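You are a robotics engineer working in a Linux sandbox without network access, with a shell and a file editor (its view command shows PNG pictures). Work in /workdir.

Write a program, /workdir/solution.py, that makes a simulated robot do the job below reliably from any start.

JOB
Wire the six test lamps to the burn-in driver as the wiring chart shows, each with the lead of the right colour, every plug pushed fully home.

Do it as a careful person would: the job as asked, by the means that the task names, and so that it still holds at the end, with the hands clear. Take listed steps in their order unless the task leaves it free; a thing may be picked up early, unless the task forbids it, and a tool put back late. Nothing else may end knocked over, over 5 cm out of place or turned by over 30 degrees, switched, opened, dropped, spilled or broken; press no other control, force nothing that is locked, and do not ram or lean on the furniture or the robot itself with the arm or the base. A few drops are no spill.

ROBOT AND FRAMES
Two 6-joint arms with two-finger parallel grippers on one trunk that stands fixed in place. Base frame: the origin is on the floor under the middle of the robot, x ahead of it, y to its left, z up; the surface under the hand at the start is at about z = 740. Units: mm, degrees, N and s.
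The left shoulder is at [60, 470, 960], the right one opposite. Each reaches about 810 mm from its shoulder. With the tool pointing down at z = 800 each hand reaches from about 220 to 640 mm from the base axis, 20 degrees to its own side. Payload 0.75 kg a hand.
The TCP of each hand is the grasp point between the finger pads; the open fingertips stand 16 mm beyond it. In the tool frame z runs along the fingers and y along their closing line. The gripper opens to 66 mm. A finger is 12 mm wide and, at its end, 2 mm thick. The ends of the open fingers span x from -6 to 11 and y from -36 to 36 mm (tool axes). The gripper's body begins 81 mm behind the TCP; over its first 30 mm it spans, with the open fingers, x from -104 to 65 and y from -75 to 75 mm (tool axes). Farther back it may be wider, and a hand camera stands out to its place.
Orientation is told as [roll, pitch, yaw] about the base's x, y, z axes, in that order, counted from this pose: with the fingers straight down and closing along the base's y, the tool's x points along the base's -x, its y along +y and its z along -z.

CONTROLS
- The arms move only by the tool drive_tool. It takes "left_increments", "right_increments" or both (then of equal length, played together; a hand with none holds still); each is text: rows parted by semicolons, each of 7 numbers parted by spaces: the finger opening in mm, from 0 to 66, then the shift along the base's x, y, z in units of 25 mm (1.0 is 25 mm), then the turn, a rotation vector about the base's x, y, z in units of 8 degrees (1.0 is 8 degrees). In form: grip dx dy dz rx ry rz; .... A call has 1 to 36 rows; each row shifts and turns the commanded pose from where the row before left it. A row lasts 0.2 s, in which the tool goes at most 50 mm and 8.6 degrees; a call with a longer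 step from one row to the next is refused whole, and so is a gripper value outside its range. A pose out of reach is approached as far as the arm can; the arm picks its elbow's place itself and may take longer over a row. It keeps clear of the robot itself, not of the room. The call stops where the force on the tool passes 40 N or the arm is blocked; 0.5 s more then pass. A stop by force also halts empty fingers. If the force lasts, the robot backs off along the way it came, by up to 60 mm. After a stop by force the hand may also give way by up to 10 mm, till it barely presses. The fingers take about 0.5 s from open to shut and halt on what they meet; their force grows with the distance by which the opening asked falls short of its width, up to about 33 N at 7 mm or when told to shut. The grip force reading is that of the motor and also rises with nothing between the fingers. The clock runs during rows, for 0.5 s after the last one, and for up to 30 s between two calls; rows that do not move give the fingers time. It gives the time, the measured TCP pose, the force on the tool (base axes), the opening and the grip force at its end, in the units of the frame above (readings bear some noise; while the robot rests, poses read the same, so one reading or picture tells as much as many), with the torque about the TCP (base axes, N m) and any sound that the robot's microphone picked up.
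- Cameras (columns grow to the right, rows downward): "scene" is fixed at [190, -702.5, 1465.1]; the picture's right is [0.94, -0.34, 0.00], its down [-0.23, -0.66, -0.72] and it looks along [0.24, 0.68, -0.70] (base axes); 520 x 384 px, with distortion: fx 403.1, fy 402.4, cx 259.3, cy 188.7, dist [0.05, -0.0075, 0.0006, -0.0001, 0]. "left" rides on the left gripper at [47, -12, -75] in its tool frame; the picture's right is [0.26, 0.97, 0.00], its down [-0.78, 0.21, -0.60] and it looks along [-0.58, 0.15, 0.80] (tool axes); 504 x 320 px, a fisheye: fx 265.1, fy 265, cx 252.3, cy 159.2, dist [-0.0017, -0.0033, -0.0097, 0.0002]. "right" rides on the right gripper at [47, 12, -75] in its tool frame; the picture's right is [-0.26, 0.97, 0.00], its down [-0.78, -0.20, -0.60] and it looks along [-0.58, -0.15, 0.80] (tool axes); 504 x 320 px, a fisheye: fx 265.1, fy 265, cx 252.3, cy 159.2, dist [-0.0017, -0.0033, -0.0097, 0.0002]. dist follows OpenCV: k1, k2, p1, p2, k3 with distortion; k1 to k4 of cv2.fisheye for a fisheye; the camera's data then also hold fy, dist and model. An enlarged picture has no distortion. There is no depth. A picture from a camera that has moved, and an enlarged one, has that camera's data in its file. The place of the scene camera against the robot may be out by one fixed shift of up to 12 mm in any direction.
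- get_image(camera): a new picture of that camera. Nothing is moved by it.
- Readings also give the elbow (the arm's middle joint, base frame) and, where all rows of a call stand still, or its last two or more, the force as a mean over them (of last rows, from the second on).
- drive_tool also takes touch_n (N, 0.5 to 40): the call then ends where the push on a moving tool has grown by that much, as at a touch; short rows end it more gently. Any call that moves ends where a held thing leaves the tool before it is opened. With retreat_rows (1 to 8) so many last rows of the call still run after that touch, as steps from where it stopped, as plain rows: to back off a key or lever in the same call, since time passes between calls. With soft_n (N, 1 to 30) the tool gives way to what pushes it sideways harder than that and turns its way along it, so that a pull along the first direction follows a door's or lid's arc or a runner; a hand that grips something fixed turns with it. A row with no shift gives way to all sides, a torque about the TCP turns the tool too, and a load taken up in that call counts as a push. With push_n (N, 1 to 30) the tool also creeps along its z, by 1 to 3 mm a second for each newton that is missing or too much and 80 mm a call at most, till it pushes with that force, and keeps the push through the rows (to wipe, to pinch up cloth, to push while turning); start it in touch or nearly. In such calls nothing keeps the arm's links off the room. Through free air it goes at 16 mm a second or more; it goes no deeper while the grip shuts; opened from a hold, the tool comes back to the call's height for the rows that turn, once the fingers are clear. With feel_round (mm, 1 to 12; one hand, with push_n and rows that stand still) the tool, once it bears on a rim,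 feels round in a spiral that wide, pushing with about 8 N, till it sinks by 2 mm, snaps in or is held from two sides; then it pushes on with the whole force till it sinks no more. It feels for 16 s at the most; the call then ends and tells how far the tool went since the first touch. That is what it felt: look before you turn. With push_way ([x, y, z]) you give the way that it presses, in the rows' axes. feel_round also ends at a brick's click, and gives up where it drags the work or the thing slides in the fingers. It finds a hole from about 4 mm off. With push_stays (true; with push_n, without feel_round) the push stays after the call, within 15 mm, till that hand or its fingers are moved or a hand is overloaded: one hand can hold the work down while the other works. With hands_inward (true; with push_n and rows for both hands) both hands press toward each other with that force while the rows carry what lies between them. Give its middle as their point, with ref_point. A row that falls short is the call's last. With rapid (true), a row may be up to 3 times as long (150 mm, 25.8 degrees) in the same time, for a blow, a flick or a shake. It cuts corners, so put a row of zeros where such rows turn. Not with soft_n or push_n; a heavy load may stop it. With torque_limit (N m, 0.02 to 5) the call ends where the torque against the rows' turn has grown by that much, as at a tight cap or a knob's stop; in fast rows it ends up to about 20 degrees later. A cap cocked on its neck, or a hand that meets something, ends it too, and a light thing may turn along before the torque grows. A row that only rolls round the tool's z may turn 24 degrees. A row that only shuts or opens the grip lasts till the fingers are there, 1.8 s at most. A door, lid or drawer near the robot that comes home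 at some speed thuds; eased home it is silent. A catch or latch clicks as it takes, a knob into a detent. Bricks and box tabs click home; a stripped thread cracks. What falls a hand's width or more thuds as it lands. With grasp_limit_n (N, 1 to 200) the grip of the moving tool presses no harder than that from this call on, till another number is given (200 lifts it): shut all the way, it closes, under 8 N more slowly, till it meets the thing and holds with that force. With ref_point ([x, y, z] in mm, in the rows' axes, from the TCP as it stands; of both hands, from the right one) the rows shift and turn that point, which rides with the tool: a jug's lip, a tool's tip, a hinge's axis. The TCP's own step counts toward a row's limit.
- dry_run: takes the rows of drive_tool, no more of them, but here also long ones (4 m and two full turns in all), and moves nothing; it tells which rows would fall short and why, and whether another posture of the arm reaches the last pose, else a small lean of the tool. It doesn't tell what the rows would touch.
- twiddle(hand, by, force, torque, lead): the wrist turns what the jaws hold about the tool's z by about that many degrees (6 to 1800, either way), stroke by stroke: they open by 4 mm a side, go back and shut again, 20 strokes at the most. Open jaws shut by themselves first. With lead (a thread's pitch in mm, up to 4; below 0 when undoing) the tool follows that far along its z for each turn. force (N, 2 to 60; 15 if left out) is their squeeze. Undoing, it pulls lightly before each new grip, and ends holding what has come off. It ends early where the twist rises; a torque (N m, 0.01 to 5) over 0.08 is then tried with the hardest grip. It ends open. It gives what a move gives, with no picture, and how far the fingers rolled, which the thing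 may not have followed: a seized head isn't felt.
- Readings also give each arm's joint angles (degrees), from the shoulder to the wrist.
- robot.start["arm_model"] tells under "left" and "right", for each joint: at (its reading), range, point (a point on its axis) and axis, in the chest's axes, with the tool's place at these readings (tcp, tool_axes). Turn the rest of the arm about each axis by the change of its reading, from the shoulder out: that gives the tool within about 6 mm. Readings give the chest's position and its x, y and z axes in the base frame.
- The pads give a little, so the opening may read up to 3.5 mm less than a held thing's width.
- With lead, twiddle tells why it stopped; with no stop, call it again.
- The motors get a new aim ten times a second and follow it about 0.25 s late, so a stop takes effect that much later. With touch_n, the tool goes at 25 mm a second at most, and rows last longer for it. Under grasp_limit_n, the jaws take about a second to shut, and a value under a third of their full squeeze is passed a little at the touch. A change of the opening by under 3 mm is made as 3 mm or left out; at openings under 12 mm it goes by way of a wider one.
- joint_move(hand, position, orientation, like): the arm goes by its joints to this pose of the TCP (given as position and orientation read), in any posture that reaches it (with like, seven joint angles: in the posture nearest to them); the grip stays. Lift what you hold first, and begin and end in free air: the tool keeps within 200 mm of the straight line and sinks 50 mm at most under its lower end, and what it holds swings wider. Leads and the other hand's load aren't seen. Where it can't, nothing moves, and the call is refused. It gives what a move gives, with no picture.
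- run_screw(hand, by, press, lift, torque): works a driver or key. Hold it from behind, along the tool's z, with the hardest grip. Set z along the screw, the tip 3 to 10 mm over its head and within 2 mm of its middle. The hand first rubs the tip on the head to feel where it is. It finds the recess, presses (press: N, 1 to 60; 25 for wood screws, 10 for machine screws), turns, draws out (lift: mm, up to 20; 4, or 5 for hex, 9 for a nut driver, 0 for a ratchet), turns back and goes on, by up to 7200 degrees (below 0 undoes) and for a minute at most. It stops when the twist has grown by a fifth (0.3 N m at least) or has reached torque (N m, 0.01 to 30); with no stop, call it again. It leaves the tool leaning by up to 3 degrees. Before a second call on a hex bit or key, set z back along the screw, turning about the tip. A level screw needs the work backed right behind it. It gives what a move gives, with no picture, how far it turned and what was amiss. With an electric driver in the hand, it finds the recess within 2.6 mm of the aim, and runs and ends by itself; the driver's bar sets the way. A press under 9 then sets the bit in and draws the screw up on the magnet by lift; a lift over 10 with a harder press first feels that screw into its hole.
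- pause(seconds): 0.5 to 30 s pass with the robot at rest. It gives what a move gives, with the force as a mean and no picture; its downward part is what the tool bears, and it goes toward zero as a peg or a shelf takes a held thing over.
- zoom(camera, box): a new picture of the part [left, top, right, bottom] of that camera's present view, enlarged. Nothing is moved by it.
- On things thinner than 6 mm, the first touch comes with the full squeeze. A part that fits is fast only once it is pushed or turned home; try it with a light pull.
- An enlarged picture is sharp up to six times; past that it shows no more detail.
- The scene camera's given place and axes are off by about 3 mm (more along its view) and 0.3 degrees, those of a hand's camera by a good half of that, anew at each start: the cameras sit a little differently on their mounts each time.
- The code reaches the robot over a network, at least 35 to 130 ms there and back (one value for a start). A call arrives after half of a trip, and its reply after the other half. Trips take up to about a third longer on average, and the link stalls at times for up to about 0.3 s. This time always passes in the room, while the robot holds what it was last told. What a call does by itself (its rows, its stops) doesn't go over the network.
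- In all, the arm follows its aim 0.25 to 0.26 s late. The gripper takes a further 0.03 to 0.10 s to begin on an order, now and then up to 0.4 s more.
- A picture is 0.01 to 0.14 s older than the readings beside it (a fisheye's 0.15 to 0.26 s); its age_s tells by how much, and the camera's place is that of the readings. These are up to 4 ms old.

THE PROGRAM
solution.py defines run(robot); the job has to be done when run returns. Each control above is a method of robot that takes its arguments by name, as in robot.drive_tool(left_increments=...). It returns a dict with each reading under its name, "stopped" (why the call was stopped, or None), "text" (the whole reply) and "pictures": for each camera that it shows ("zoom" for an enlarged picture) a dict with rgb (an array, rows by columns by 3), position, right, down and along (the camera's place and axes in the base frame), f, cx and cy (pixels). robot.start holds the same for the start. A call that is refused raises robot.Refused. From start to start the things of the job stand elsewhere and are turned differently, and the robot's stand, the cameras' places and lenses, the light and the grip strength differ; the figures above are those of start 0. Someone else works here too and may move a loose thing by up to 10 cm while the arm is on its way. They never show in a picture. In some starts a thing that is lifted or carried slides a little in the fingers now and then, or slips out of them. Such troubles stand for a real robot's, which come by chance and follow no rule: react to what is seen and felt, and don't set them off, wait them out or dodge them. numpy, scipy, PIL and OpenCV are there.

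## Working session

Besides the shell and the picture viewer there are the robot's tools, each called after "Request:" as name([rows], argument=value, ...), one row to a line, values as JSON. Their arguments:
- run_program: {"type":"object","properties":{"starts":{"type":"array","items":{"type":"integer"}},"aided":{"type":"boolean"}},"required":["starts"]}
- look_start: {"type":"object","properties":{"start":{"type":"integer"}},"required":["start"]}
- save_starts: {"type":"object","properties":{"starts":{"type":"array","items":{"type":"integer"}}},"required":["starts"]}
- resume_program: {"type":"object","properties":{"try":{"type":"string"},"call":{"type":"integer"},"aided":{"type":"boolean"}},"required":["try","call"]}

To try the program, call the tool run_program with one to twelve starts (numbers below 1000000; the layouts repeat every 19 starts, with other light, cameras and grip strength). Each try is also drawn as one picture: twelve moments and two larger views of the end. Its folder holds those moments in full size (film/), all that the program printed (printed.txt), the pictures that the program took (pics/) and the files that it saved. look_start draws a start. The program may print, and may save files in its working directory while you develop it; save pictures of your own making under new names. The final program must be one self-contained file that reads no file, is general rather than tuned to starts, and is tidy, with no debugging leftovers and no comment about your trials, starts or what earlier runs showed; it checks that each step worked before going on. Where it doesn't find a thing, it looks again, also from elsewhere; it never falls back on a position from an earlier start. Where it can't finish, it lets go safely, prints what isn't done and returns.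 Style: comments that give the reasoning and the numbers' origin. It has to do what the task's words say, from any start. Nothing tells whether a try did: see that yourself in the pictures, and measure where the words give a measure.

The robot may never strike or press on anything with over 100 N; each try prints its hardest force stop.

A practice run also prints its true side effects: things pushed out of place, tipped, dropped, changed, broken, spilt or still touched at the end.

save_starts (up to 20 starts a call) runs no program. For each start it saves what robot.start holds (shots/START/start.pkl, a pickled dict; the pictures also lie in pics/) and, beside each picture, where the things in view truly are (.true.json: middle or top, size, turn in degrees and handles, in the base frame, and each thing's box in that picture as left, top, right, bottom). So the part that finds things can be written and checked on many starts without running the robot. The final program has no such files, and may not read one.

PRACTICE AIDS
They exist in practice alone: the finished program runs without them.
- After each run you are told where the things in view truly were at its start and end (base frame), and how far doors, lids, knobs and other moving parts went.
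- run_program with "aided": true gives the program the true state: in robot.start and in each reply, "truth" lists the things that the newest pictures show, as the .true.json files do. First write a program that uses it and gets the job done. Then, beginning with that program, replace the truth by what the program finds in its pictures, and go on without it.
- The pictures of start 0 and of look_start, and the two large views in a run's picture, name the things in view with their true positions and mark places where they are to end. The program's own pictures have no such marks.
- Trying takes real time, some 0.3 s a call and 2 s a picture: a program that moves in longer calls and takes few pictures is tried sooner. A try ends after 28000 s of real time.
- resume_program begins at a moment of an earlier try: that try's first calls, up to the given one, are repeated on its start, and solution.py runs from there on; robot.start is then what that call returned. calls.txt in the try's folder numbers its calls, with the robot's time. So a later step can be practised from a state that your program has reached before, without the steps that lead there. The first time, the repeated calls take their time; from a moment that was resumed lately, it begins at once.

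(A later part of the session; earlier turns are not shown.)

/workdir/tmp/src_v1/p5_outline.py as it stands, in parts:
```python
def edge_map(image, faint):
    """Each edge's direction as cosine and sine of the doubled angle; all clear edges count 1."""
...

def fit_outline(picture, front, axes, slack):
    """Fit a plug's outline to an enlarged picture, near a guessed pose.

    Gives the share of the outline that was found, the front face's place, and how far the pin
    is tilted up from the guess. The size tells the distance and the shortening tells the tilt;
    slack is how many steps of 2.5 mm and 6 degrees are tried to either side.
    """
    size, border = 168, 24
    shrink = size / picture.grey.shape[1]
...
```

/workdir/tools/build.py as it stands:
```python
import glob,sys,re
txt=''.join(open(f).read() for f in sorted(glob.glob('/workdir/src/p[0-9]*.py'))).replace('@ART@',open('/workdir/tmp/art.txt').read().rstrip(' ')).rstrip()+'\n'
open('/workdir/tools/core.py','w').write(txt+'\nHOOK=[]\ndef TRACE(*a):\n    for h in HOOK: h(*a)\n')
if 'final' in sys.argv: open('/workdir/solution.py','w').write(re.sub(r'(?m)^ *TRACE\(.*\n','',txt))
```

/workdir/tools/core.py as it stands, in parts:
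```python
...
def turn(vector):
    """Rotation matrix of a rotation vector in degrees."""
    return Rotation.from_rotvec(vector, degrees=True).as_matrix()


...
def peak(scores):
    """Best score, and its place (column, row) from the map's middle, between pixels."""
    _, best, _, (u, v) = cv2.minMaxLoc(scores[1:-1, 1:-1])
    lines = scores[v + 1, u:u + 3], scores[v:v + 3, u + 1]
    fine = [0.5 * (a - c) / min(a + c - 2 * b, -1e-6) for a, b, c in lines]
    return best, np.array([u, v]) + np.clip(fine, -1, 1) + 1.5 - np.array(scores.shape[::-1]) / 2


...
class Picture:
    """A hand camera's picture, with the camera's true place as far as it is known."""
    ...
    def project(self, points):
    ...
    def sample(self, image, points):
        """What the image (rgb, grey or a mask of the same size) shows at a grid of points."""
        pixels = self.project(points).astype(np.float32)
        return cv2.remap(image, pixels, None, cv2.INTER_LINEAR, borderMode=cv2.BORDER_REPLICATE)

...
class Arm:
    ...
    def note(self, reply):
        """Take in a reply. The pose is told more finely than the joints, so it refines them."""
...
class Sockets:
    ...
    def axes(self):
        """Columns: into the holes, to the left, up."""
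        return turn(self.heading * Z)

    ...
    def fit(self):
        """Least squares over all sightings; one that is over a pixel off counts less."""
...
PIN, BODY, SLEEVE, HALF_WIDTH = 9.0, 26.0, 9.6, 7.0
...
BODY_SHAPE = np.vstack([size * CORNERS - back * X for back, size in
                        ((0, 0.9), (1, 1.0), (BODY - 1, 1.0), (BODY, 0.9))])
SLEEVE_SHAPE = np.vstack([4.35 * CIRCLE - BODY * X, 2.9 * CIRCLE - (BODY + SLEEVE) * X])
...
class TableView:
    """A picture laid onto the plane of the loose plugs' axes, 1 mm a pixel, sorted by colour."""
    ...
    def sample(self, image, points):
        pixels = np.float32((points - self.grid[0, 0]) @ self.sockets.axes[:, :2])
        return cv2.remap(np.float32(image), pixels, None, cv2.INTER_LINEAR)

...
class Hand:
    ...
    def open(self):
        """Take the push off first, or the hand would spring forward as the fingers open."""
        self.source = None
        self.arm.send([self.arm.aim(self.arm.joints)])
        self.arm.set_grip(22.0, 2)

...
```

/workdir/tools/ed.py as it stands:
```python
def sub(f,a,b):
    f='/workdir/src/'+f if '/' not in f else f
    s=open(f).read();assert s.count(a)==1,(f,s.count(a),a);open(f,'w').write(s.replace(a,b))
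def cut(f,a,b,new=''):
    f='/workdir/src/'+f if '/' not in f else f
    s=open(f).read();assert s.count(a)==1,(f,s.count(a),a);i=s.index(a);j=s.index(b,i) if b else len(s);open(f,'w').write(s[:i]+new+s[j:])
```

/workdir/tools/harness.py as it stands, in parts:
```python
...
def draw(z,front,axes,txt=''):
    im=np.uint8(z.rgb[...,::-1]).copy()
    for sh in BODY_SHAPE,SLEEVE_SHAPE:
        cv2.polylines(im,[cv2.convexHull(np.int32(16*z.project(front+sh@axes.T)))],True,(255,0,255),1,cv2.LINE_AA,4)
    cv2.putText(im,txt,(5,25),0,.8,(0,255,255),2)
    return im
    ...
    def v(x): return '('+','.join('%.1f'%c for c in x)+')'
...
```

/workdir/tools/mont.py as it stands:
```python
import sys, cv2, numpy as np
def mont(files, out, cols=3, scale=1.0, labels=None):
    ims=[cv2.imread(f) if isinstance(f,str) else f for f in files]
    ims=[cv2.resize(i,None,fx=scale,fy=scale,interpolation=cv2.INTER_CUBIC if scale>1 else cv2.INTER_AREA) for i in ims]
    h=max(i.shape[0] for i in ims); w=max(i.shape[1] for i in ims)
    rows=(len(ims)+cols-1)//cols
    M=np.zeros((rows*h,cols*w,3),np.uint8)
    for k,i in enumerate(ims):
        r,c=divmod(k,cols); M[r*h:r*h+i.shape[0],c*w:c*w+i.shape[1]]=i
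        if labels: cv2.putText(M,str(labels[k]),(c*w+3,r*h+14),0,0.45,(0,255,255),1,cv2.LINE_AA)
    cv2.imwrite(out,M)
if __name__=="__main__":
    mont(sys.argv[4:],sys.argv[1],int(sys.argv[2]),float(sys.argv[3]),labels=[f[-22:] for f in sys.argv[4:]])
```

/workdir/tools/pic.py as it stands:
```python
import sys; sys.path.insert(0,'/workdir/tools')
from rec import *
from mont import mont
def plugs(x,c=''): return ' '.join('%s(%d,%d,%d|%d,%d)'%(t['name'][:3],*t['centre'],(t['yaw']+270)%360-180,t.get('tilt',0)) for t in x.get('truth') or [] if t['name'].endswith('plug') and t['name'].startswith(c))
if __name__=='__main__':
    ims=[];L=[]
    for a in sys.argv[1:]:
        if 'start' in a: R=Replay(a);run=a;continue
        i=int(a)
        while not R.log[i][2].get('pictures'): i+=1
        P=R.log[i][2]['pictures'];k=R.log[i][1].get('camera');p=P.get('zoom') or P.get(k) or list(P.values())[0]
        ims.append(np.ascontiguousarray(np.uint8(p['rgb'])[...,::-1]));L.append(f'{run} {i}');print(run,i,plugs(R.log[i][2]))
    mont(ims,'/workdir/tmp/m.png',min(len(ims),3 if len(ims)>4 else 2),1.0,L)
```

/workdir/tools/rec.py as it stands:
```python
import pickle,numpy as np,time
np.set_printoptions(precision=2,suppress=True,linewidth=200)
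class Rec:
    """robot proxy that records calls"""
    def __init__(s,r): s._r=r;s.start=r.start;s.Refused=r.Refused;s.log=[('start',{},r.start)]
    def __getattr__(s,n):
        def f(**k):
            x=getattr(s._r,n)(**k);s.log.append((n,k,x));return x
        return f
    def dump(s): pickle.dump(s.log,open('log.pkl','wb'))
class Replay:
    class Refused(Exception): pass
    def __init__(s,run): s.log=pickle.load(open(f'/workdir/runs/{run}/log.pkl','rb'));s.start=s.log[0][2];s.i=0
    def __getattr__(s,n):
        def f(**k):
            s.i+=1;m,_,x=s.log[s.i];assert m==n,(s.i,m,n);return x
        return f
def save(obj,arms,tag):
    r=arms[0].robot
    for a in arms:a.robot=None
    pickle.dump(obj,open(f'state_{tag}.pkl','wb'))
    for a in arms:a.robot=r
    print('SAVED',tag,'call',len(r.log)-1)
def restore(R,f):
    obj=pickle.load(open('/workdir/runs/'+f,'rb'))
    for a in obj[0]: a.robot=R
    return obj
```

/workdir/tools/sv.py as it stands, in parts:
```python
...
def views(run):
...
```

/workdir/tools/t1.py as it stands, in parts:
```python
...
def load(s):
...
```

View /workdir/tmp/m.png

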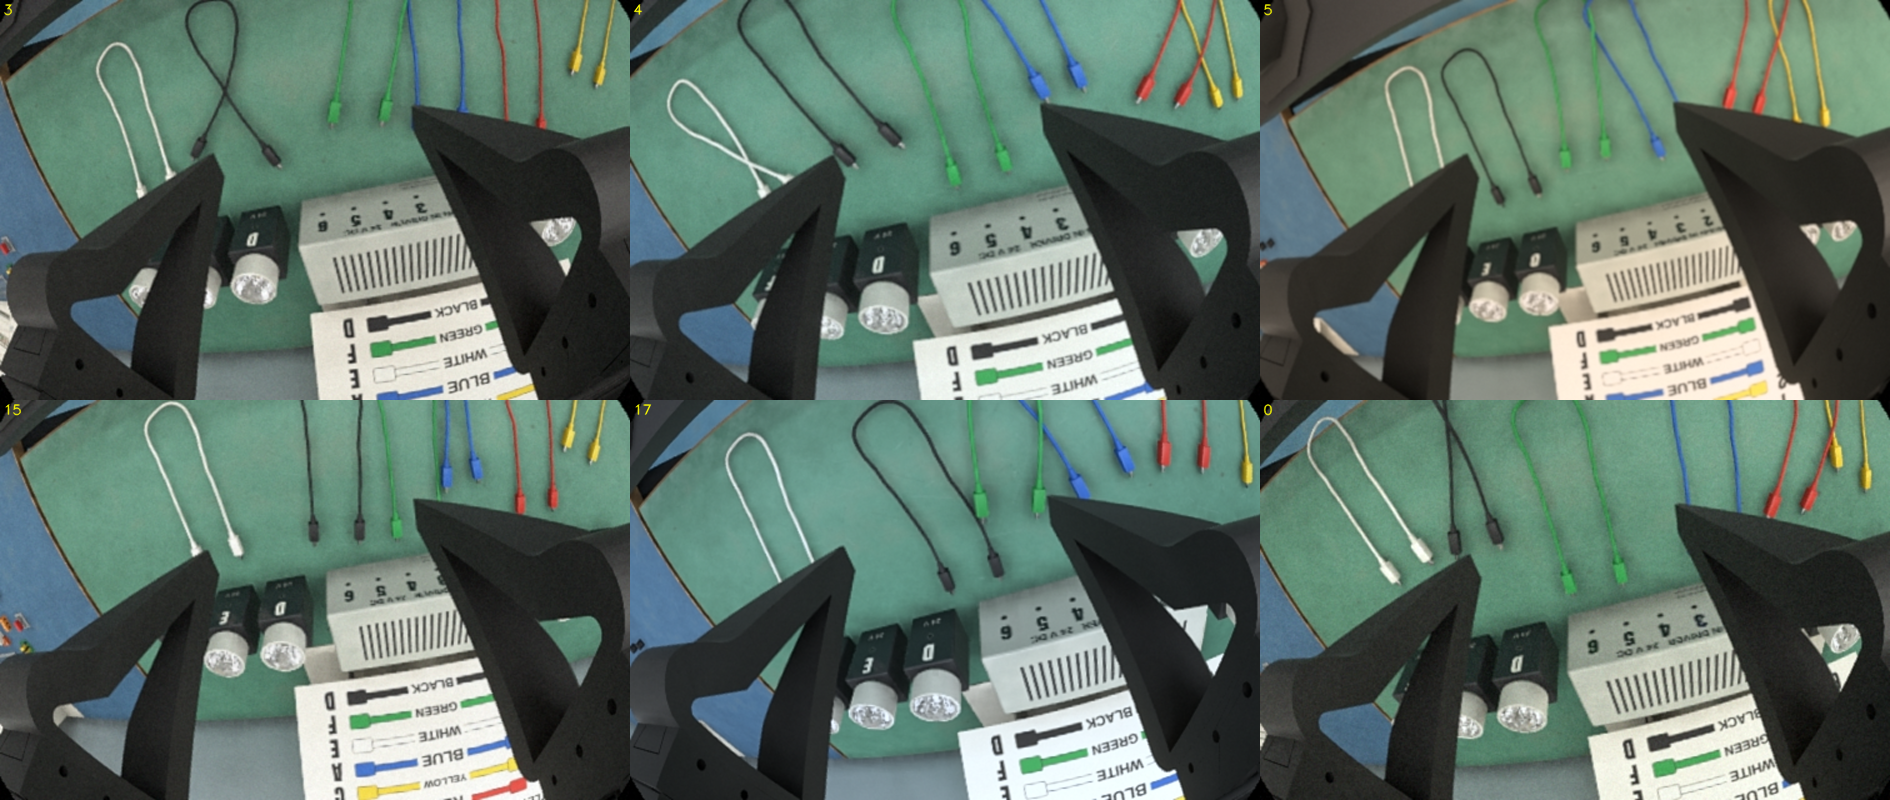

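```bash
cd /workdir && python3 - <<'E'
import sys; sys.path.insert(0,'/workdir/tools')
from mont import *
import glob
ims=[]
for s in range(6):
    im=cv2.imread(sorted(glob.glob(f'runs/024_start{s}/film/11*'))[0]);print(im.shape);h,w=im.shape[:2]
    ims.append(im[int(h*.25):int(h*.95),int(w*.35):int(w*.9)])
mont(ims,'tmp/m.png',3,500/ims[0].shape[1],range(6))
E
for s in 1 3 4; do echo == $s; grep -v '^left\|^ right' runs/024_start$s/trace.txt | sed -E 's/<< chart[^>]*>>//; s/<< the ([^>]{0,28})[^>#]*(#[0-9]+)>>/<\1\2>/g; s/ b\([^)]*\)//g' | cut -c1-200 | head -19; done
```

```text
(400, 640, 3)
(400, 640, 3)
(400, 640, 3)
(400, 640, 3)
(400, 640, 3)
(400, 640, 3)
== 1
  red (431,74,18) (414,129,18) yel (428,246,-36) blu (478,-25,-22) (501,30,-22) gre (458,-176,-2) (460,-116,-2) whi (480,-330,6) (485,-391,6) bla (435,-215,18) (454,-273,18) 
#82 t105 blue 3 r (478,-25,-22) c1.9 p35 s30 o1.1 d(0.1,0.8,0.6) h0.66(-1.4,-0.7,0.0)0 F7:4.4 F17:-0.4 F20:-1.3! F0:0.5 I3:0.74(-0.2,0.7) [blu517] 
#110 t146 blue A l (502,40,-14) c0.9 p25 s-15 o0.0 d(-0.3,-1.0,0.2) h0.83(0.3,1.1,0.5)1 F7:4.6 F17:-0.6! F20:-1.1 F0:-0.8 IA:0.76(0.6,0.2) [blu517] 
#138 t186 yellow 2 l (392,199,-36) c1.9 p15 s0 o-0.4 d(-0.4,-0.1,0.5) h0.84(0.3,1.3,-2.0)1 F7:4.3 F17:-0.7! F20:0.0 F0:0.6 I2:0.91(-2.1,1.4) [yel517] 
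#177 t242 yellow C l (435,244,52) c0.1 p25 s0 o-0.3 d(0.0,0.6,0.7) h0.90(1.5,1.4,-0.6)5 F7:6.2 F17:2.4 F20:-0.5! F0:-0.1 IC:0.85(-0.5,0.5) [yel517] 
#204 t279 green 5 r (460,-116,-2) c0.2 p25 s0 o1.2 d(0.1,0.8,1.0) h0.71(0.1,-0.3,-0.2)0 F7:5.8 F17:0.3! F20:-0.7 F0:0.4 I5:0.52(0.9,1.2) [gre517] 
#236 t322 white 4 r (479,-331,6) c0.6 p15 s0 o-0.1 d(1.5,-1.1,0.2) h0.72(0.4,-0.3,-0.4)2 F7:4.5 F17:-0.5! F20:-0.7 F0:0.7 I4:0.60(-0.7,0.6) [whi517] 
#267 t361 white E r (487,-386,-48) c0.3 p20 s15 o-0.5 d(0.2,0.4,0.0) h0.84(0.4,0.1,-0.1)0 F7:5.9 F17:0.5 F20:-1.7! F0:-0.6 IE:0.71(-0.1,0.3) [whi517] 
#294 t397 green F r (458,-176,0) c0.1 p15 s0 o0.8 d(1.3,0.8,0.4) h0.83(-0.3,-0.3,0.9)0 F7:4.7 F17:0.1 F20:-1.9! F0:-1.1 IF:0.70(0.2,0.7) [gre517] 
#321 t432 red 1 l (429,81,18) c0.7 p30 s0 o0.6 d(1.8,-0.5,5.4) <fingers do not get down besi#332> 
#334 t451 red 1 l (430,78,18) c0.7 p25 s0 o-0.0 d(-0.8,0.6,0.1) h0.64(1.5,1.0,0.5)3 F7:6.9 F17:3.2 F20:-0.1! F0:0.2 I1:0.61(-0.1,1.4) [red517] 
#363 t489 red B l (408,140,20) c0.0 p20 s0 o0.1 d(0.1,1.1,2.0) h0.92(1.5,1.2,-0.1)3 F7:6.1 F17:-0.7! F20:-0.9 F0:-0.1S IB:0.94(-0.6,0.5) [red517] 
#390 t529 black 6 r (435,-216,18) c0.3 p15 s0 o0.1 d(-0.5,0.3,1.1) h0.78(0.1,-0.4,0.1)1 F7:5.7 F17:1.0 F20:-0.5! F0:0.2 I6:0.60(2.5,0.4) [bla517] 
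#422 t571 black D r (454,-273,18) c0.3 p10 s0 o0.3 d(0.1,0.2,0.6) h0.71(2.0,-0.3,-0.4)6 F7:6.1 F17:-0.9! F20:-1.2 F0:-0.1 ID:0.56(0.4,0.4) [bla517] IF:0.72(0.8,0.9) [gre517] IE:0.71(0.5,0.3) [whi517] 
== 3
  red (465,126,2) (463,186,4) yel (405,301,-20) blu (434,57,-4) (428,-2,-6) gre (399,-101,-18) (409,-41,-18) whi (448,-339,-4) (457,-400,-10) bla (409,-281,-44) (441,-189,20) 
#88 t118 black 6 r (441,-189,20) c0.3 p15 s0 o0.1 d(-0.9,0.1,-0.2) h0.75(-0.0,0.1,-0.0)2 F7:5.3 F17:-1.7! F20:-0.5 F0:0.5 I6:0.62(1.6,-0.5) 
#116 t159 black D r (413,-274,-70) c0.0 p20 s0 o0.2 d(1.1,0.1,1.3) h0.70(0.4,-0.2,0.1)2 F7:5.7 F17:-1.0! F20:-0.5 F0:0.7 ID:0.63(0.5,0.1) 
#143 t199 green 5 r (408,-40,-18) c0.5 p30 s15 o1.7 d(1.2,-0.1,1.2) h0.63(1.2,-0.5,-0.6)1 F7:7.1 F17:4.0 F20:1.8 F0:2.7! I5:0.64(1.8,-0.5) [gre515] 
#174 t240 white E r (457,-399,-10) c0.3 p10 s0 o-0.3 d(-0.0,-0.2,0.5) h0.87(0.6,-0.3,0.4)3 F7:6.2 F17:0.6 F20:0.1! F0:0.8 IE:0.71(0.4,0.1) [whi517] 
#203 t278 green F r (435,-133,-2) c0.1 p15 s0 o1.4 d(0.1,0.5,1.4) h0.80(1.8,-0.5,-0.5)3 F7:7.1 F17:1.1! F20:-0.1 F0:1.1 IF:0.70(-0.3,0.6) [gre517] 
#230 t315 white 4 r (467,-339,-38) c0.3 p25 s0 o0.9 d(1.2,-0.9,3.4) h0.77(-1.3,0.0,0.9)0 F7:5.7 F17:1.0 F20:-1.0! F0:0.1 I4:0.72(-0.3,-0.1) 
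#257 t353 blue 3 r (432,-25,80) c0.7 p30 s0 o-0.5 d(1.8,1.0,2.4) h0.69(2.2,-0.5,-0.2)3 F7:5.9 F17:-0.5! F20:-1.2 F0:0.1 I3:0.58(0.3,-0.4) 
#284 t393 blue A l (426,5,54) c3.2 p25 s-45 o0.1 d(-1.6,0.5,-0.7) h0.84(10.4,0.3,0.2)3 F7:3.6 F17:-2.2! F20:-1.8 F0:-0.9 IA:0.57(1.6,-0.2) [blu516] 
#312 t436 red B l (479,181,2) c0.0 p20 s0 o0.1 d(0.7,-0.9,1.5) h0.73(0.4,0.6,0.3)3 F7:5.6 F17:1.3 F20:0.5 F0:1.6 F26:-0.4 F0:0.7! IB:0.59(-1.3,-0.3) [red515] 
#345 t479 red 1 l (482,121,2) c0.4 p25 s0 o0.4 d(0.3,-0.4,0.3) h0.71(0.3,0.2,-0.4)1 F7:5.3 F17:-0.9! F20:-1.4 F0:-0.1 I1:0.78(-0.4,1.3) [red517] 
#372 t514 yellow 2 l (383,246,-18) c1.5 p25 s15 o1.3 d(-0.5,0.3,1.0) h0.86(3.4,0.7,-0.9)4 F7:4.5 F17:0.3 F20:-1.0! F0:-0.0 I2:0.88(-0.0,1.4) [yel517] 
#409 t561 yellow C l (410,298,58) c0.1 p25 s0 o-0.2 d(-0.8,1.7,0.9) h0.94(1.1,0.4,-0.5)2 F7:6.4 F17:-0.5! F20:-1.4 F0:-0.4 IC:0.68(0.2,0.5) [yel517] IA:0.55(1.3,0.3) [blu516] IB:0.59(-2.0,-1.2) [red51
== 4
  red (417,112,-30) (431,173,-36) yel (441,239,30) (432,271,16) blu (396,-16,22) gre (476,-128,0) (472,-68,10) whi (438,-318,46) (444,-367,0) bla (422,-240,24) (412,-182,24) 
#82 t107 green 5 r (471,-68,10) c0.3 p30 s0 o1.3 d(0.4,-0.7,-0.0) h0.64(3.0,-0.9,-1.1)3 F7:4.2 F17:-1.1 F20:-0.8! F0:-0.1 I5:0.65(2.1,0.0) [gre517] 
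#114 t153 green F r (477,-130,8) c0.1 p20 s0 o1.2 d(2.1,0.6,2.2) h0.77(1.6,-0.4,-0.4)2 F7:6.5 F17:0.7! F20:-0.7 F0:0.3 IF:0.76(-0.0,-0.4) [gre517] 
#141 t190 black 6 r (413,-183,24) c0.3 p15 s0 o0.2 d(-0.9,-2.8,-1.2) h0.67(1.4,-0.6,-1.9)3 F7:6.5 F17:2.9 F20:-0.5! F0:0.0 I6:0.57(2.3,-0.6) 
#172 t237 black D r (443,-248,-24) c0.0 p20 s0 o1.6 d(0.7,0.2,1.0) h0.73(-0.0,-0.6,-0.9)3 F7:5.5 F17:-1.7! F20:-0.8 F0:-0.0 ID:0.62(0.7,-0.4) 
#199 t275 red B l (431,158,-36) c0.1 p15 s0 o0.6 d(-0.9,0.7,-0.6) h0.94(1.7,0.5,-1.2)0 F7:6.5 F17:-0.0! F20:-1.2 F0:-0.2 IB:0.88(0.4,0.8) [red517] 
#229 t315 red 1 l (428,82,-26) c0.5 p20 s0 o0.6 d(0.3,-0.0,0.7) h0.90(1.4,0.3,-1.3)4 F7:6.2 F17:-0.5! F20:-1.0 F0:-0.4 I1:0.62(-0.3,1.3) [red516] 
#256 t351 yellow C l (436,259,42) c0.1 p25 s0 o1.0 d(-0.0,-0.2,0.5) h0.93(1.0,0.2,-0.6)3 F7:5.1 F17:-0.9! F20:-1.0 F0:-0.3 IC:0.87(0.1,0.5) [yel517] 
#287 t392 yellow 2 l (452,225,60) c0.8 p25 s0 o0.1 d(2.4,0.2,2.3) h0.85(0.2,-0.1,-0.8)3 F7:4.4 F17:-1.4! F20:-1.1 F0:-0.2 I2:0.88(-0.1,0.6) [yel517] 
#314 t431 blue A l (384,12,16) c0.6 p20 s-15 o-0.0 d(-0.7,-1.3,0.8) h0.84(1.8,0.5,-0.9)3 F7:6.7 F17:2.4 F20:-1.0! F0:-0.1 IA:0.61(-0.1,0.2) [blu517] 
#361 t490 blue 3 l (440,-15,-60) c1.9 p30 s0 o0.9 d(0.6,0.2,0.7) h0.70(-2.0,0.6,-0.9)1 F7:3.7 F17:-1.8! F20:-1.0 F0:-0.3 I3:0.77(0.8,0.0) [blu517] 
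#391 t539 white E r (443,-368,0) c0.3 p10 s0 o0.5 d(0.3,-0.3,0.3) h0.78(-1.8,0.3,1.6)1 F7:6.0 F17:-1.1! F20:-0.7 F0:0.4 IE:0.70(-0.5,0.8) [whi517] 
#420 t577 white 4 r (479,-257,44) c0.6 p15 s0 o-0.6 d(-0.4,-0.4,-0.3) h0.64(0.7,0.4,0.3)-4 F7:4.8 F17:1.9 F20:-0.5! F0:0.1 I4:0.55(-0.4,-0.8) [whi517] IF:0.61(-0.5,0.3) [gre516] IE:0.70(-0.7,1.2) [whi
```

View /workdir/tmp/m.png

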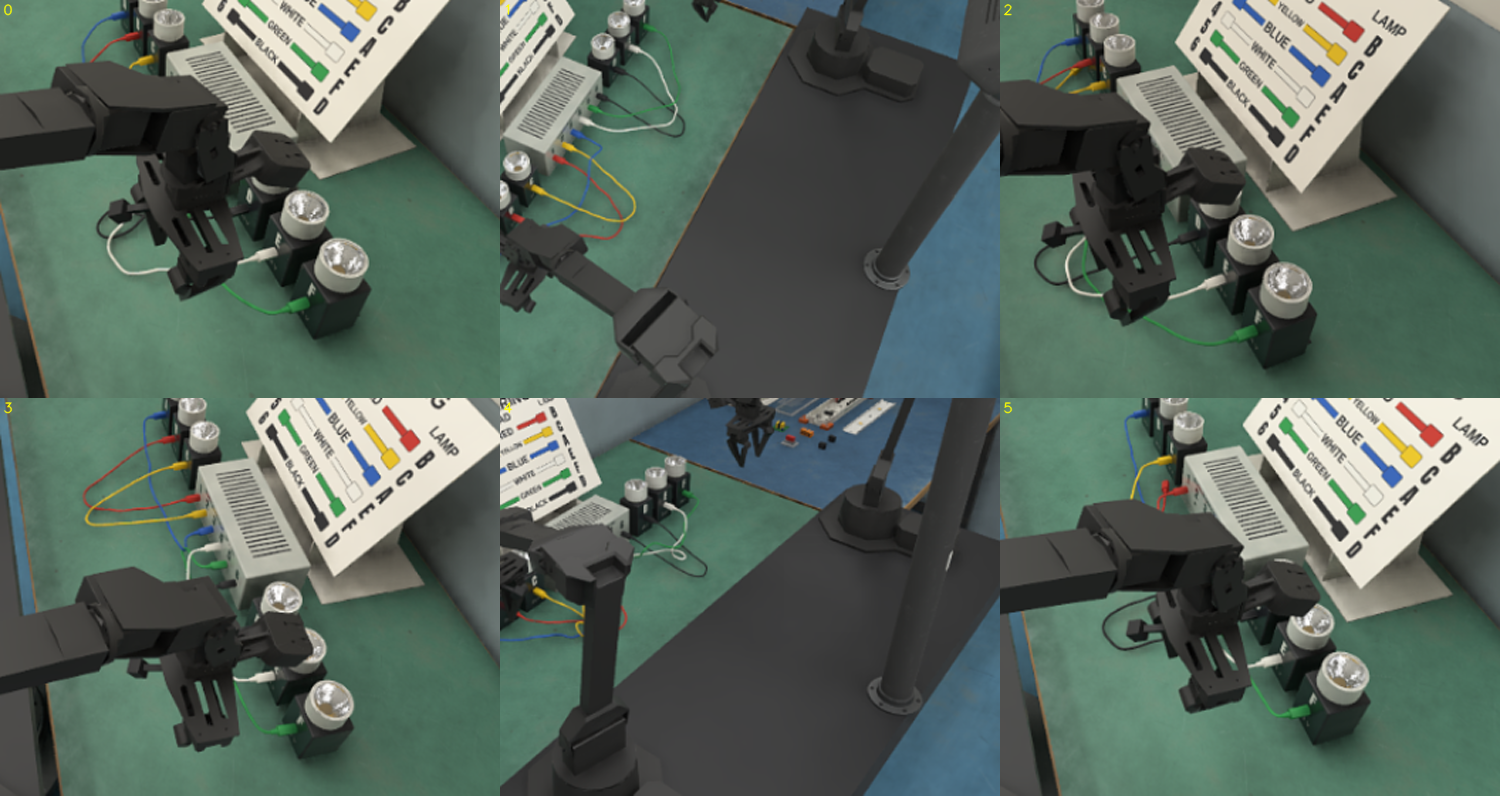

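```bash
cd /workdir && python3 - <<'E'
import sys; sys.path.insert(0,'/workdir/tools')
from pic import *
import glob,cv2
R=Replay('024_start0')
def im(i):
    while not R.log[i][2].get('pictures'): i+=1
    print(i,plugs(R.log[i][2],'whi'));return np.ascontiguousarray(np.uint8(list(R.log[i][2]['pictures'].values())[0]['rgb'])[...,::-1])
im(436)
H=[cv2.resize(cv2.imread(glob.glob(g)[0]),(320,320),interpolation=cv2.INTER_AREA) for g in('runs/024_start0/hold_43*','runs/024_start5/hold_41*','runs/024_start5/hold_1[78]*')]
mont(H+[im(458),im(466),im(470)],'tmp/m.png',3)
for i in range(433,446): x=R.log[i][2];print(i,x.get('right_position'),x.get('right_gripper_width'),x.get('right_contact_force'))
E
```

```text
436 whi(457,-72,814|0,91) whi(517,-320,785|0,90)
459 whi(489,-69,747|49,89) whi(517,-320,785|0,90)
467 whi(489,-69,747|49,89) whi(517,-320,785|0,90)
471 whi(489,-69,747|49,89) whi(517,-320,785|0,90)
433 [376.0, -316.2, 760.0] 24.9 [-11.8, -4.0, 5.4]
434 [377.3, -315.7, 760.0] 12.6 [-10.1, -5.9, 4.4]
435 [446.7, -77.9, 823.6] 12.6 [-13.5, -14.4, 1.5]
436 None None None
437 [476.8, -79.5, 795.9] 12.6 [-10.9, -6.6, 4.8]
438 [489.0, -77.0, 800.0] 12.6 [-17.1, -12.7, 2.5]
439 [494.1, -78.1, 800.0] 12.6 [-18.2, -12.3, 2.8]
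440 [497.3, -78.7, 801.6] 12.6 [-12.8, -4.7, 4.1]
441 [496.9, -77.7, 796.5] 12.3 [4.3, 17.5, -11.1]
442 [496.6, -78.6, 797.0] 12.3 [16.7, 11.8, -8.0]
443 [496.1, -79.1, 796.9] 22.2 [8.8, 6.2, -7.4]
444 [488.8, -75.8, 797.0] 22.2 [-16.2, -12.7, 3.7]
445 [488.8, -76.5, 796.4] 8.4 [-16.3, -13.7, 1.9]
```

View /workdir/tmp/m.png

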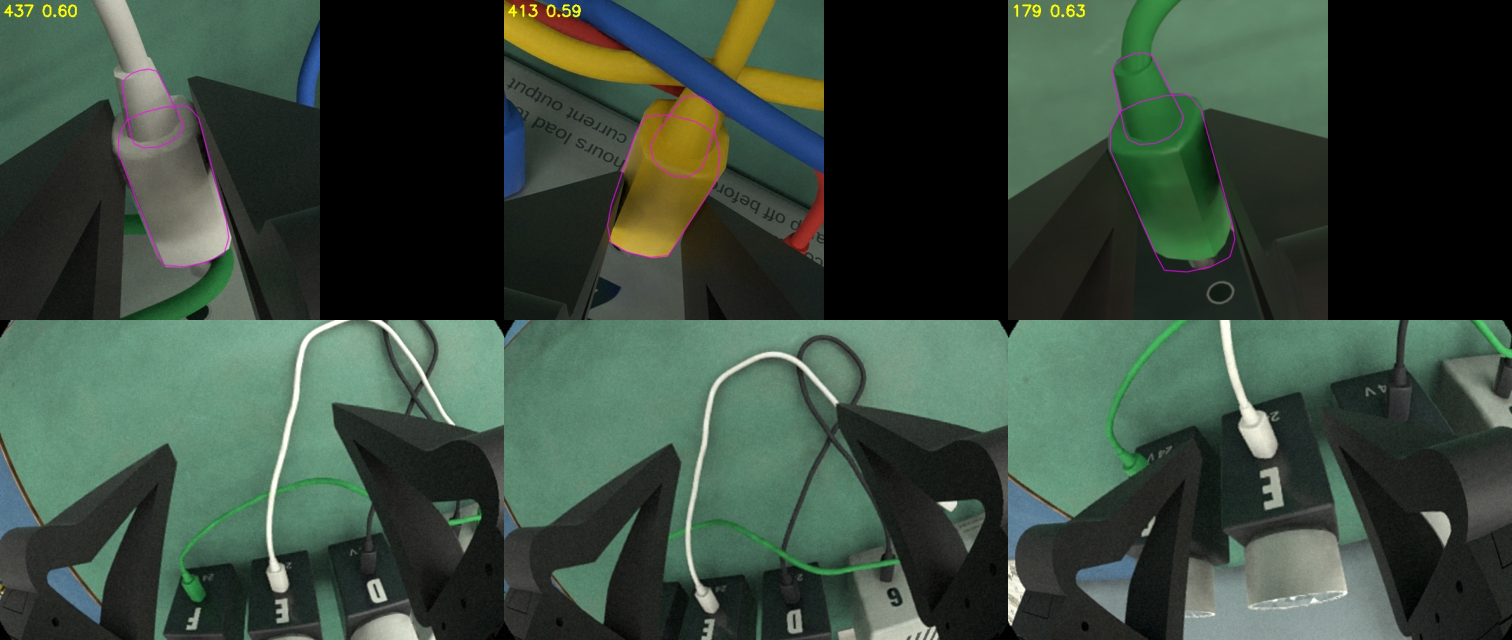

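```bash
cd /workdir && cat > tools/views.py <<'E'
# collect the overhead views (first picture after each state) of some runs
import sys; sys.path.insert(0,'/workdir/tools')
from core import *
from rec import *
import glob,re
def states(run): return sorted(int(f.split('_')[-1][:-4]) for f in glob.glob(f'/workdir/runs/{run}/state_*.pkl'))
if __name__=='__main__':
  D=[]
  for run in sys.argv[1:]:
    R=Replay(run)
    for c,col,name,x,y,hd in re.findall(r'#(\d+) t\d+ (\w+) (\w) \w+ \((-?\d+),(-?\d+),(-?\d+)\)',open(f'runs/{run}/trace.txt').read()):
        arms,job=pickle.load(open(f'runs/{run}/state_{c}.pkl','rb'));H={h.arm.hand:h for h in job.hands};i=int(c)+1
        while R.log[i][0]!='get_image':i+=1
        n,k,r=R.log[i];h=H[k['camera']];h.arm.note(R.log[i-1][2]);p=Picture(h.arm,r['pictures'][k['camera']])
        for a in arms:a.lens=None
        D.append((run,i,col,name,np.array([float(x),float(y),747]),p,h))
  pickle.dump(D,open('tmp/views.pkl','wb'))
E
python3 tools/views.py 024_start{0,1,2,3,4,5}; sed -i "/if run.endswith/,/print(a.limits)/d" tools/t5.py; python3 tools/t5.py 023_start{0,1,4} 024_start{0,1,2,3,4,5}; python3 - <<'E'
import sys; sys.path.insert(0,'/workdir/tools')
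from core import *
from rec import *
from mont import mont
D=pickle.load(open('tmp/views.pkl','rb'));print(len(D))
PAL=np.uint8([(0,0,255),(0,220,255),(255,80,0),(0,170,0),(255,255,255),(0,0,0),(150,150,150),(125,125,125)])
ims=[];L=[]
for d in [d for d in D if d[3] in '46'][0:22:2][:8]:
    V=TableView(d[5],d[6].sockets);im=PAL[V.kind];im[~V.seen]=(80,60,80)
    rgb=np.uint8(d[5].sample(d[5].rgb,V.grid))[...,::-1]
    ims.append(np.hstack([rgb[170:430,70:],im[170:430,70:]]));L.append(f'{d[0][-1]} {d[1]} {d[3]}')
mont(ims[:1]+ims[3:],'tmp/m.png',3,1,L[:1]+L[3:])
E
```

```text
105
```

View /workdir/tmp/m.png

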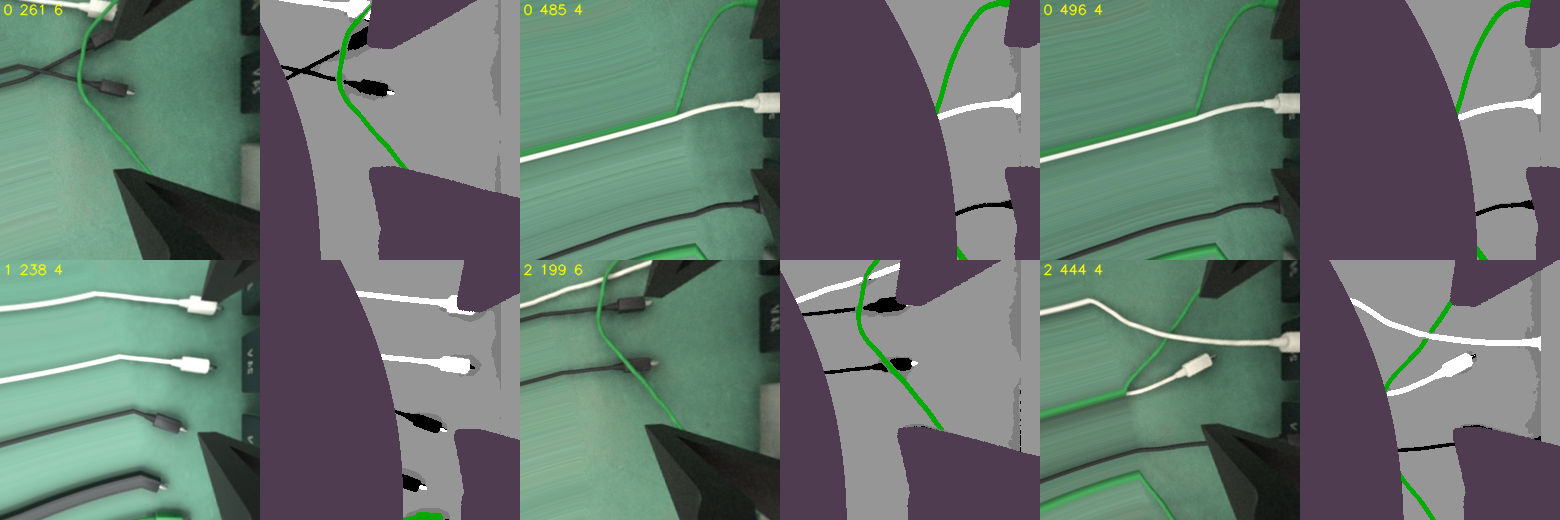

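```bash
cd /workdir && python3 - <<'E'
import sys; sys.path.insert(0,'tools')
from ed import *
cut('p5_outline.py',"def fit_outline",None,'''def fit_outline(picture, front, axes, tilts):
    """Fit a plug's outline to an enlarged picture, near a guessed pose and at its height.

    Gives the share of the outline that was found, the front face's place, and which of the
    tilts (pin up) suits the outline's shortening; a large tilt has to fit clearly better.
    """
    size, border = 168, 16
    shrink = size / picture.grey.shape[1]
    small = cv2.resize(picture.rgb, None, fx=shrink, fy=shrink, interpolation=cv2.INTER_AREA)
    edges = np.pad(edge_map(np.log(small + 20), 0.3), [(border, border)] * 2 + [(0, 0)])
    ahead, _, up = axes.T

    def likeness(middle, tilt):
        tilted = axes @ turn(-tilt * Y)
        drawing = np.zeros(picture.grey.shape, np.uint8)
        for shape in BODY_SHAPE, SLEEVE_SHAPE:
            pixels = picture.project(middle + (shape + BODY / 2 * X) @ tilted.T)
            cv2.fillConvexPoly(drawing, cv2.convexHull(np.int32(16 * pixels)), 255, shift=4)
        drawing = cv2.resize(drawing, small.shape[1::-1], interpolation=cv2.INTER_AREA)
        outline = edge_map(np.float32(drawing), 1e5)
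        scores = cv2.matchTemplate(edges, outline, cv2.TM_CCORR) / (np.sum(outline ** 2) + 1)
        score, shift = peak(scores)
        sight = middle - picture.position
        depth = sight @ picture.axes[:, 2]
        seen = sight + picture.axes[:, :2] @ (shift * depth / shrink / picture.focal)
        return score - abs(tilt) / 150, tilt, picture.position + seen * (sight @ up) / (seen @ up)

    starts = [front + (slid - BODY / 2) * ahead for slid in (-8, 0, 8)]
    for _ in range(3):
        score, tilt, middle = max((likeness(*pose) for pose in itertools.product(starts, tilts)),
                                  key=lambda fit: fit[0])
        starts = [middle]
    return score, middle + BODY / 2 * axes @ turn(-tilt * Y)[:, 0], tilt


''')
E
python3 tools/build.py; cat > tools/t6.py <<'E'
import sys; sys.path.insert(0,'/workdir/tools')
from harness import *
from mont import mont
D=pickle.load(open('tmp/zooms.pkl','rb'))
for d in D: d[4].rgb=np.float32(d[4].rgb)
last=None;ims=[];t0=time.time()
for run,kind,i,h,z,f,ax,t in D:
    if kind!='hold':continue
    s,seen,tilt=fit_outline(z,f,ax,range(-21,22,3));v=(seen-f)@ax
    if run!=last: print('\n',run,end=': ');last=run
    print('%s%s %.2f(%.1f,%.1f)%d%s'%(t['name'][:3] if t else '?',h[0],s,v[0],v[1],tilt,'[%d]'%t['tilt'] if t and abs(t['tilt']-90)>2 else ''),end='  ')
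    if s<.6 or (abs(tilt)>=6 and run[:3]=='024'): ims.append(cv2.resize(draw(z,seen,ax@turn(-tilt*Y),'%s %d %.2f %d'%(run[-1],i,s,tilt)),(260,260),interpolation=cv2.INTER_AREA))
print(time.time()-t0,len(ims))
mont(ims[:18],'tmp/m.png',6)
E
python3 tools/t6.py
```

```text
 023_start0: grer 0.56(-1.0,-0.2)0  blur 0.67(-6.1,-0.6)0  blul 0.75(-1.4,1.1)3  whir 0.79(-0.4,-0.0)0  whir 0.72(-0.9,0.2)0  yell 0.83(-0.8,1.5)3  whir 0.64(-1.3,-0.1)0  whir 0.63(-1.4,-0.2)3  redl 0.88(0.1,1.3)3  grer 0.79(-0.1,-0.3)3  grer 0.77(0.4,-0.4)3  yell 0.91(-0.8,1.0)3  ?r 0.69(-0.5,-0.1)0  blul 0.77(-0.8,1.5)3  grer 0.76(0.3,-0.4)0  grer 0.68(-0.5,-0.5)0  ?r 0.68(-0.0,-0.0)0  whir 0.66(-1.8,-0.1)0  grer 0.77(1.2,-0.4)3  whir 0.65(-0.6,-0.4)3  whir 0.68(-1.9,0.1)0  whir 0.66(-0.3,-0.2)3  whir 0.69(-1.6,-0.1)0  whir 0.65(-0.5,-0.0)3  
 023_start1: grer 0.70(-0.2,-0.2)0  blul 0.65(-9.8,0.9)0  blul 0.70(-0.0,-0.1)0[87]  blul 0.70(-0.0,0.1)0[86]  blul 0.48(1.8,0.6)-6[79]  blar 0.73(-0.9,-0.1)0  blul 0.77(-10.1,1.4)3  yell 0.90(0.3,1.0)3  whir 0.57(-1.3,0.7)3[94]  whir 0.78(-0.9,0.4)0  yell 0.91(-0.9,0.5)0  yell 0.78(-0.8,0.8)0  redl 0.87(-0.9,1.2)0  ?r 0.72(-0.9,-0.3)0  grer 0.70(4.0,0.2)3  grer 0.71(0.7,-0.4)0  blul 0.61(-9.2,0.5)0[84]  redl 0.73(-9.6,1.0)0  redl 0.67(0.1,0.9)-3[85]  redl 0.80(-1.6,-0.7)6[96]  redl 0.20(-2.3,4.0)0[59]  
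 023_start4: whir 0.69(-0.2,0.0)0  redl 0.79(-0.5,0.5)0  yell 0.85(-0.6,0.6)0  blul 0.73(-0.8,0.5)0  yell 0.84(-0.8,0.1)0  ?r 0.62(-0.1,-0.4)0  ?r 0.52(-0.1,-0.4)0  whir 0.73(-0.2,-0.3)6[95]  whir 0.75(0.4,-0.4)3  grer 0.74(0.0,-0.5)0  ?r 0.69(0.1,-0.5)3  grer 0.69(2.0,-0.6)0  ?r 0.64(0.3,-0.3)3  blar 0.63(0.4,-0.2)0  whir 0.77(-0.4,-0.3)6[94]  whir 0.64(-0.7,-0.2)0  whir 0.81(-0.4,-0.6)0  
 024_start0: grer 0.58(-0.6,0.8)0  grer 0.79(0.7,0.4)0  blur 0.58(0.5,0.7)0  blul 0.81(1.9,0.9)3  redl 0.86(-0.3,0.9)0  redl 0.90(-0.7,0.9)0[87]  ?r 0.71(0.1,0.9)0  ?r 0.70(-3.7,0.6)0  yell 0.87(1.3,0.5)3  yell 0.85(0.1,0.7)0  whir 0.77(-0.2,0.6)0  whir 0.54(1.4,0.8)0  
 024_start1: blur 0.65(-1.3,-0.7)0  blul 0.80(0.5,1.2)3  yell 0.76(-1.5,0.8)0  yell 0.83(-0.5,0.9)3  grer 0.70(-0.3,-0.2)0  whir 0.70(-0.3,-0.0)0  whir 0.82(0.4,0.1)0  grer 0.80(0.4,-0.4)0  redl 0.62(1.3,1.0)3  redl 0.86(0.6,1.0)3  blar 0.75(-0.1,-0.3)0  blar 0.63(0.5,0.0)3  
 024_start2: redl 0.85(-0.7,0.0)0  redl 0.84(-0.2,0.4)0  grer 0.63(0.0,-1.2)0  grer 0.77(0.2,-0.9)3  ?r 0.70(-0.2,-0.8)0  ?r 0.68(-0.9,-1.0)0  yell 0.86(0.2,-0.0)0  blur 0.66(1.3,-1.1)0  blul 0.78(-0.9,0.1)0  whir 0.83(-0.0,-0.7)3  whir 0.70(0.6,-0.7)0  
 024_start3: ?r 0.70(-0.4,0.2)0  ?r 0.68(-0.0,-0.1)0  grer 0.59(-0.3,-0.2)0  whir 0.84(0.3,-0.2)3  grer 0.74(0.8,-0.2)0  whir 0.73(-0.2,-0.3)3  blur 0.65(0.9,-0.2)0  blul 0.80(9.7,0.2)3  redl 0.70(-0.0,0.6)3  redl 0.69(-0.6,0.0)0  yell 0.80(1.2,0.3)0  yell 0.90(-0.0,0.2)0  
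 024_start4: grer 0.53(0.2,-0.1)0  grer 0.74(0.7,-0.2)0  ?r 0.59(-0.9,-0.1)0  ?r 0.68(-1.5,-0.2)0  redl 0.86(0.4,0.2)0  redl 0.82(-0.8,-0.3)0  yell 0.87(-0.5,-0.2)0  yell 0.82(-1.4,-0.5)0  blul 0.79(0.2,0.1)0  blul 0.65(-3.5,0.3)0  whir 0.74(-0.7,-0.0)3[94]  whir 0.59(2.0,0.1)-3[84]  
 024_start5: blur 0.64(-1.5,0.4)0  blul 0.77(-0.9,0.8)0  grer 0.61(7.4,-0.4)-3[85]  grer 0.58(-0.1,0.1)0  grer 0.63(0.2,0.0)0[87]  grer 0.63(0.2,-0.2)3  ?r 0.65(-0.8,0.0)0  ?r 0.66(-0.5,0.0)0  whir 0.74(-1.0,0.0)0  whir 0.75(1.5,-0.3)0  redl 0.86(-0.6,0.8)0  yell 0.89(-0.1,0.9)0  yell 0.51(1.9,0.8)-3  26.516388416290283 14
```

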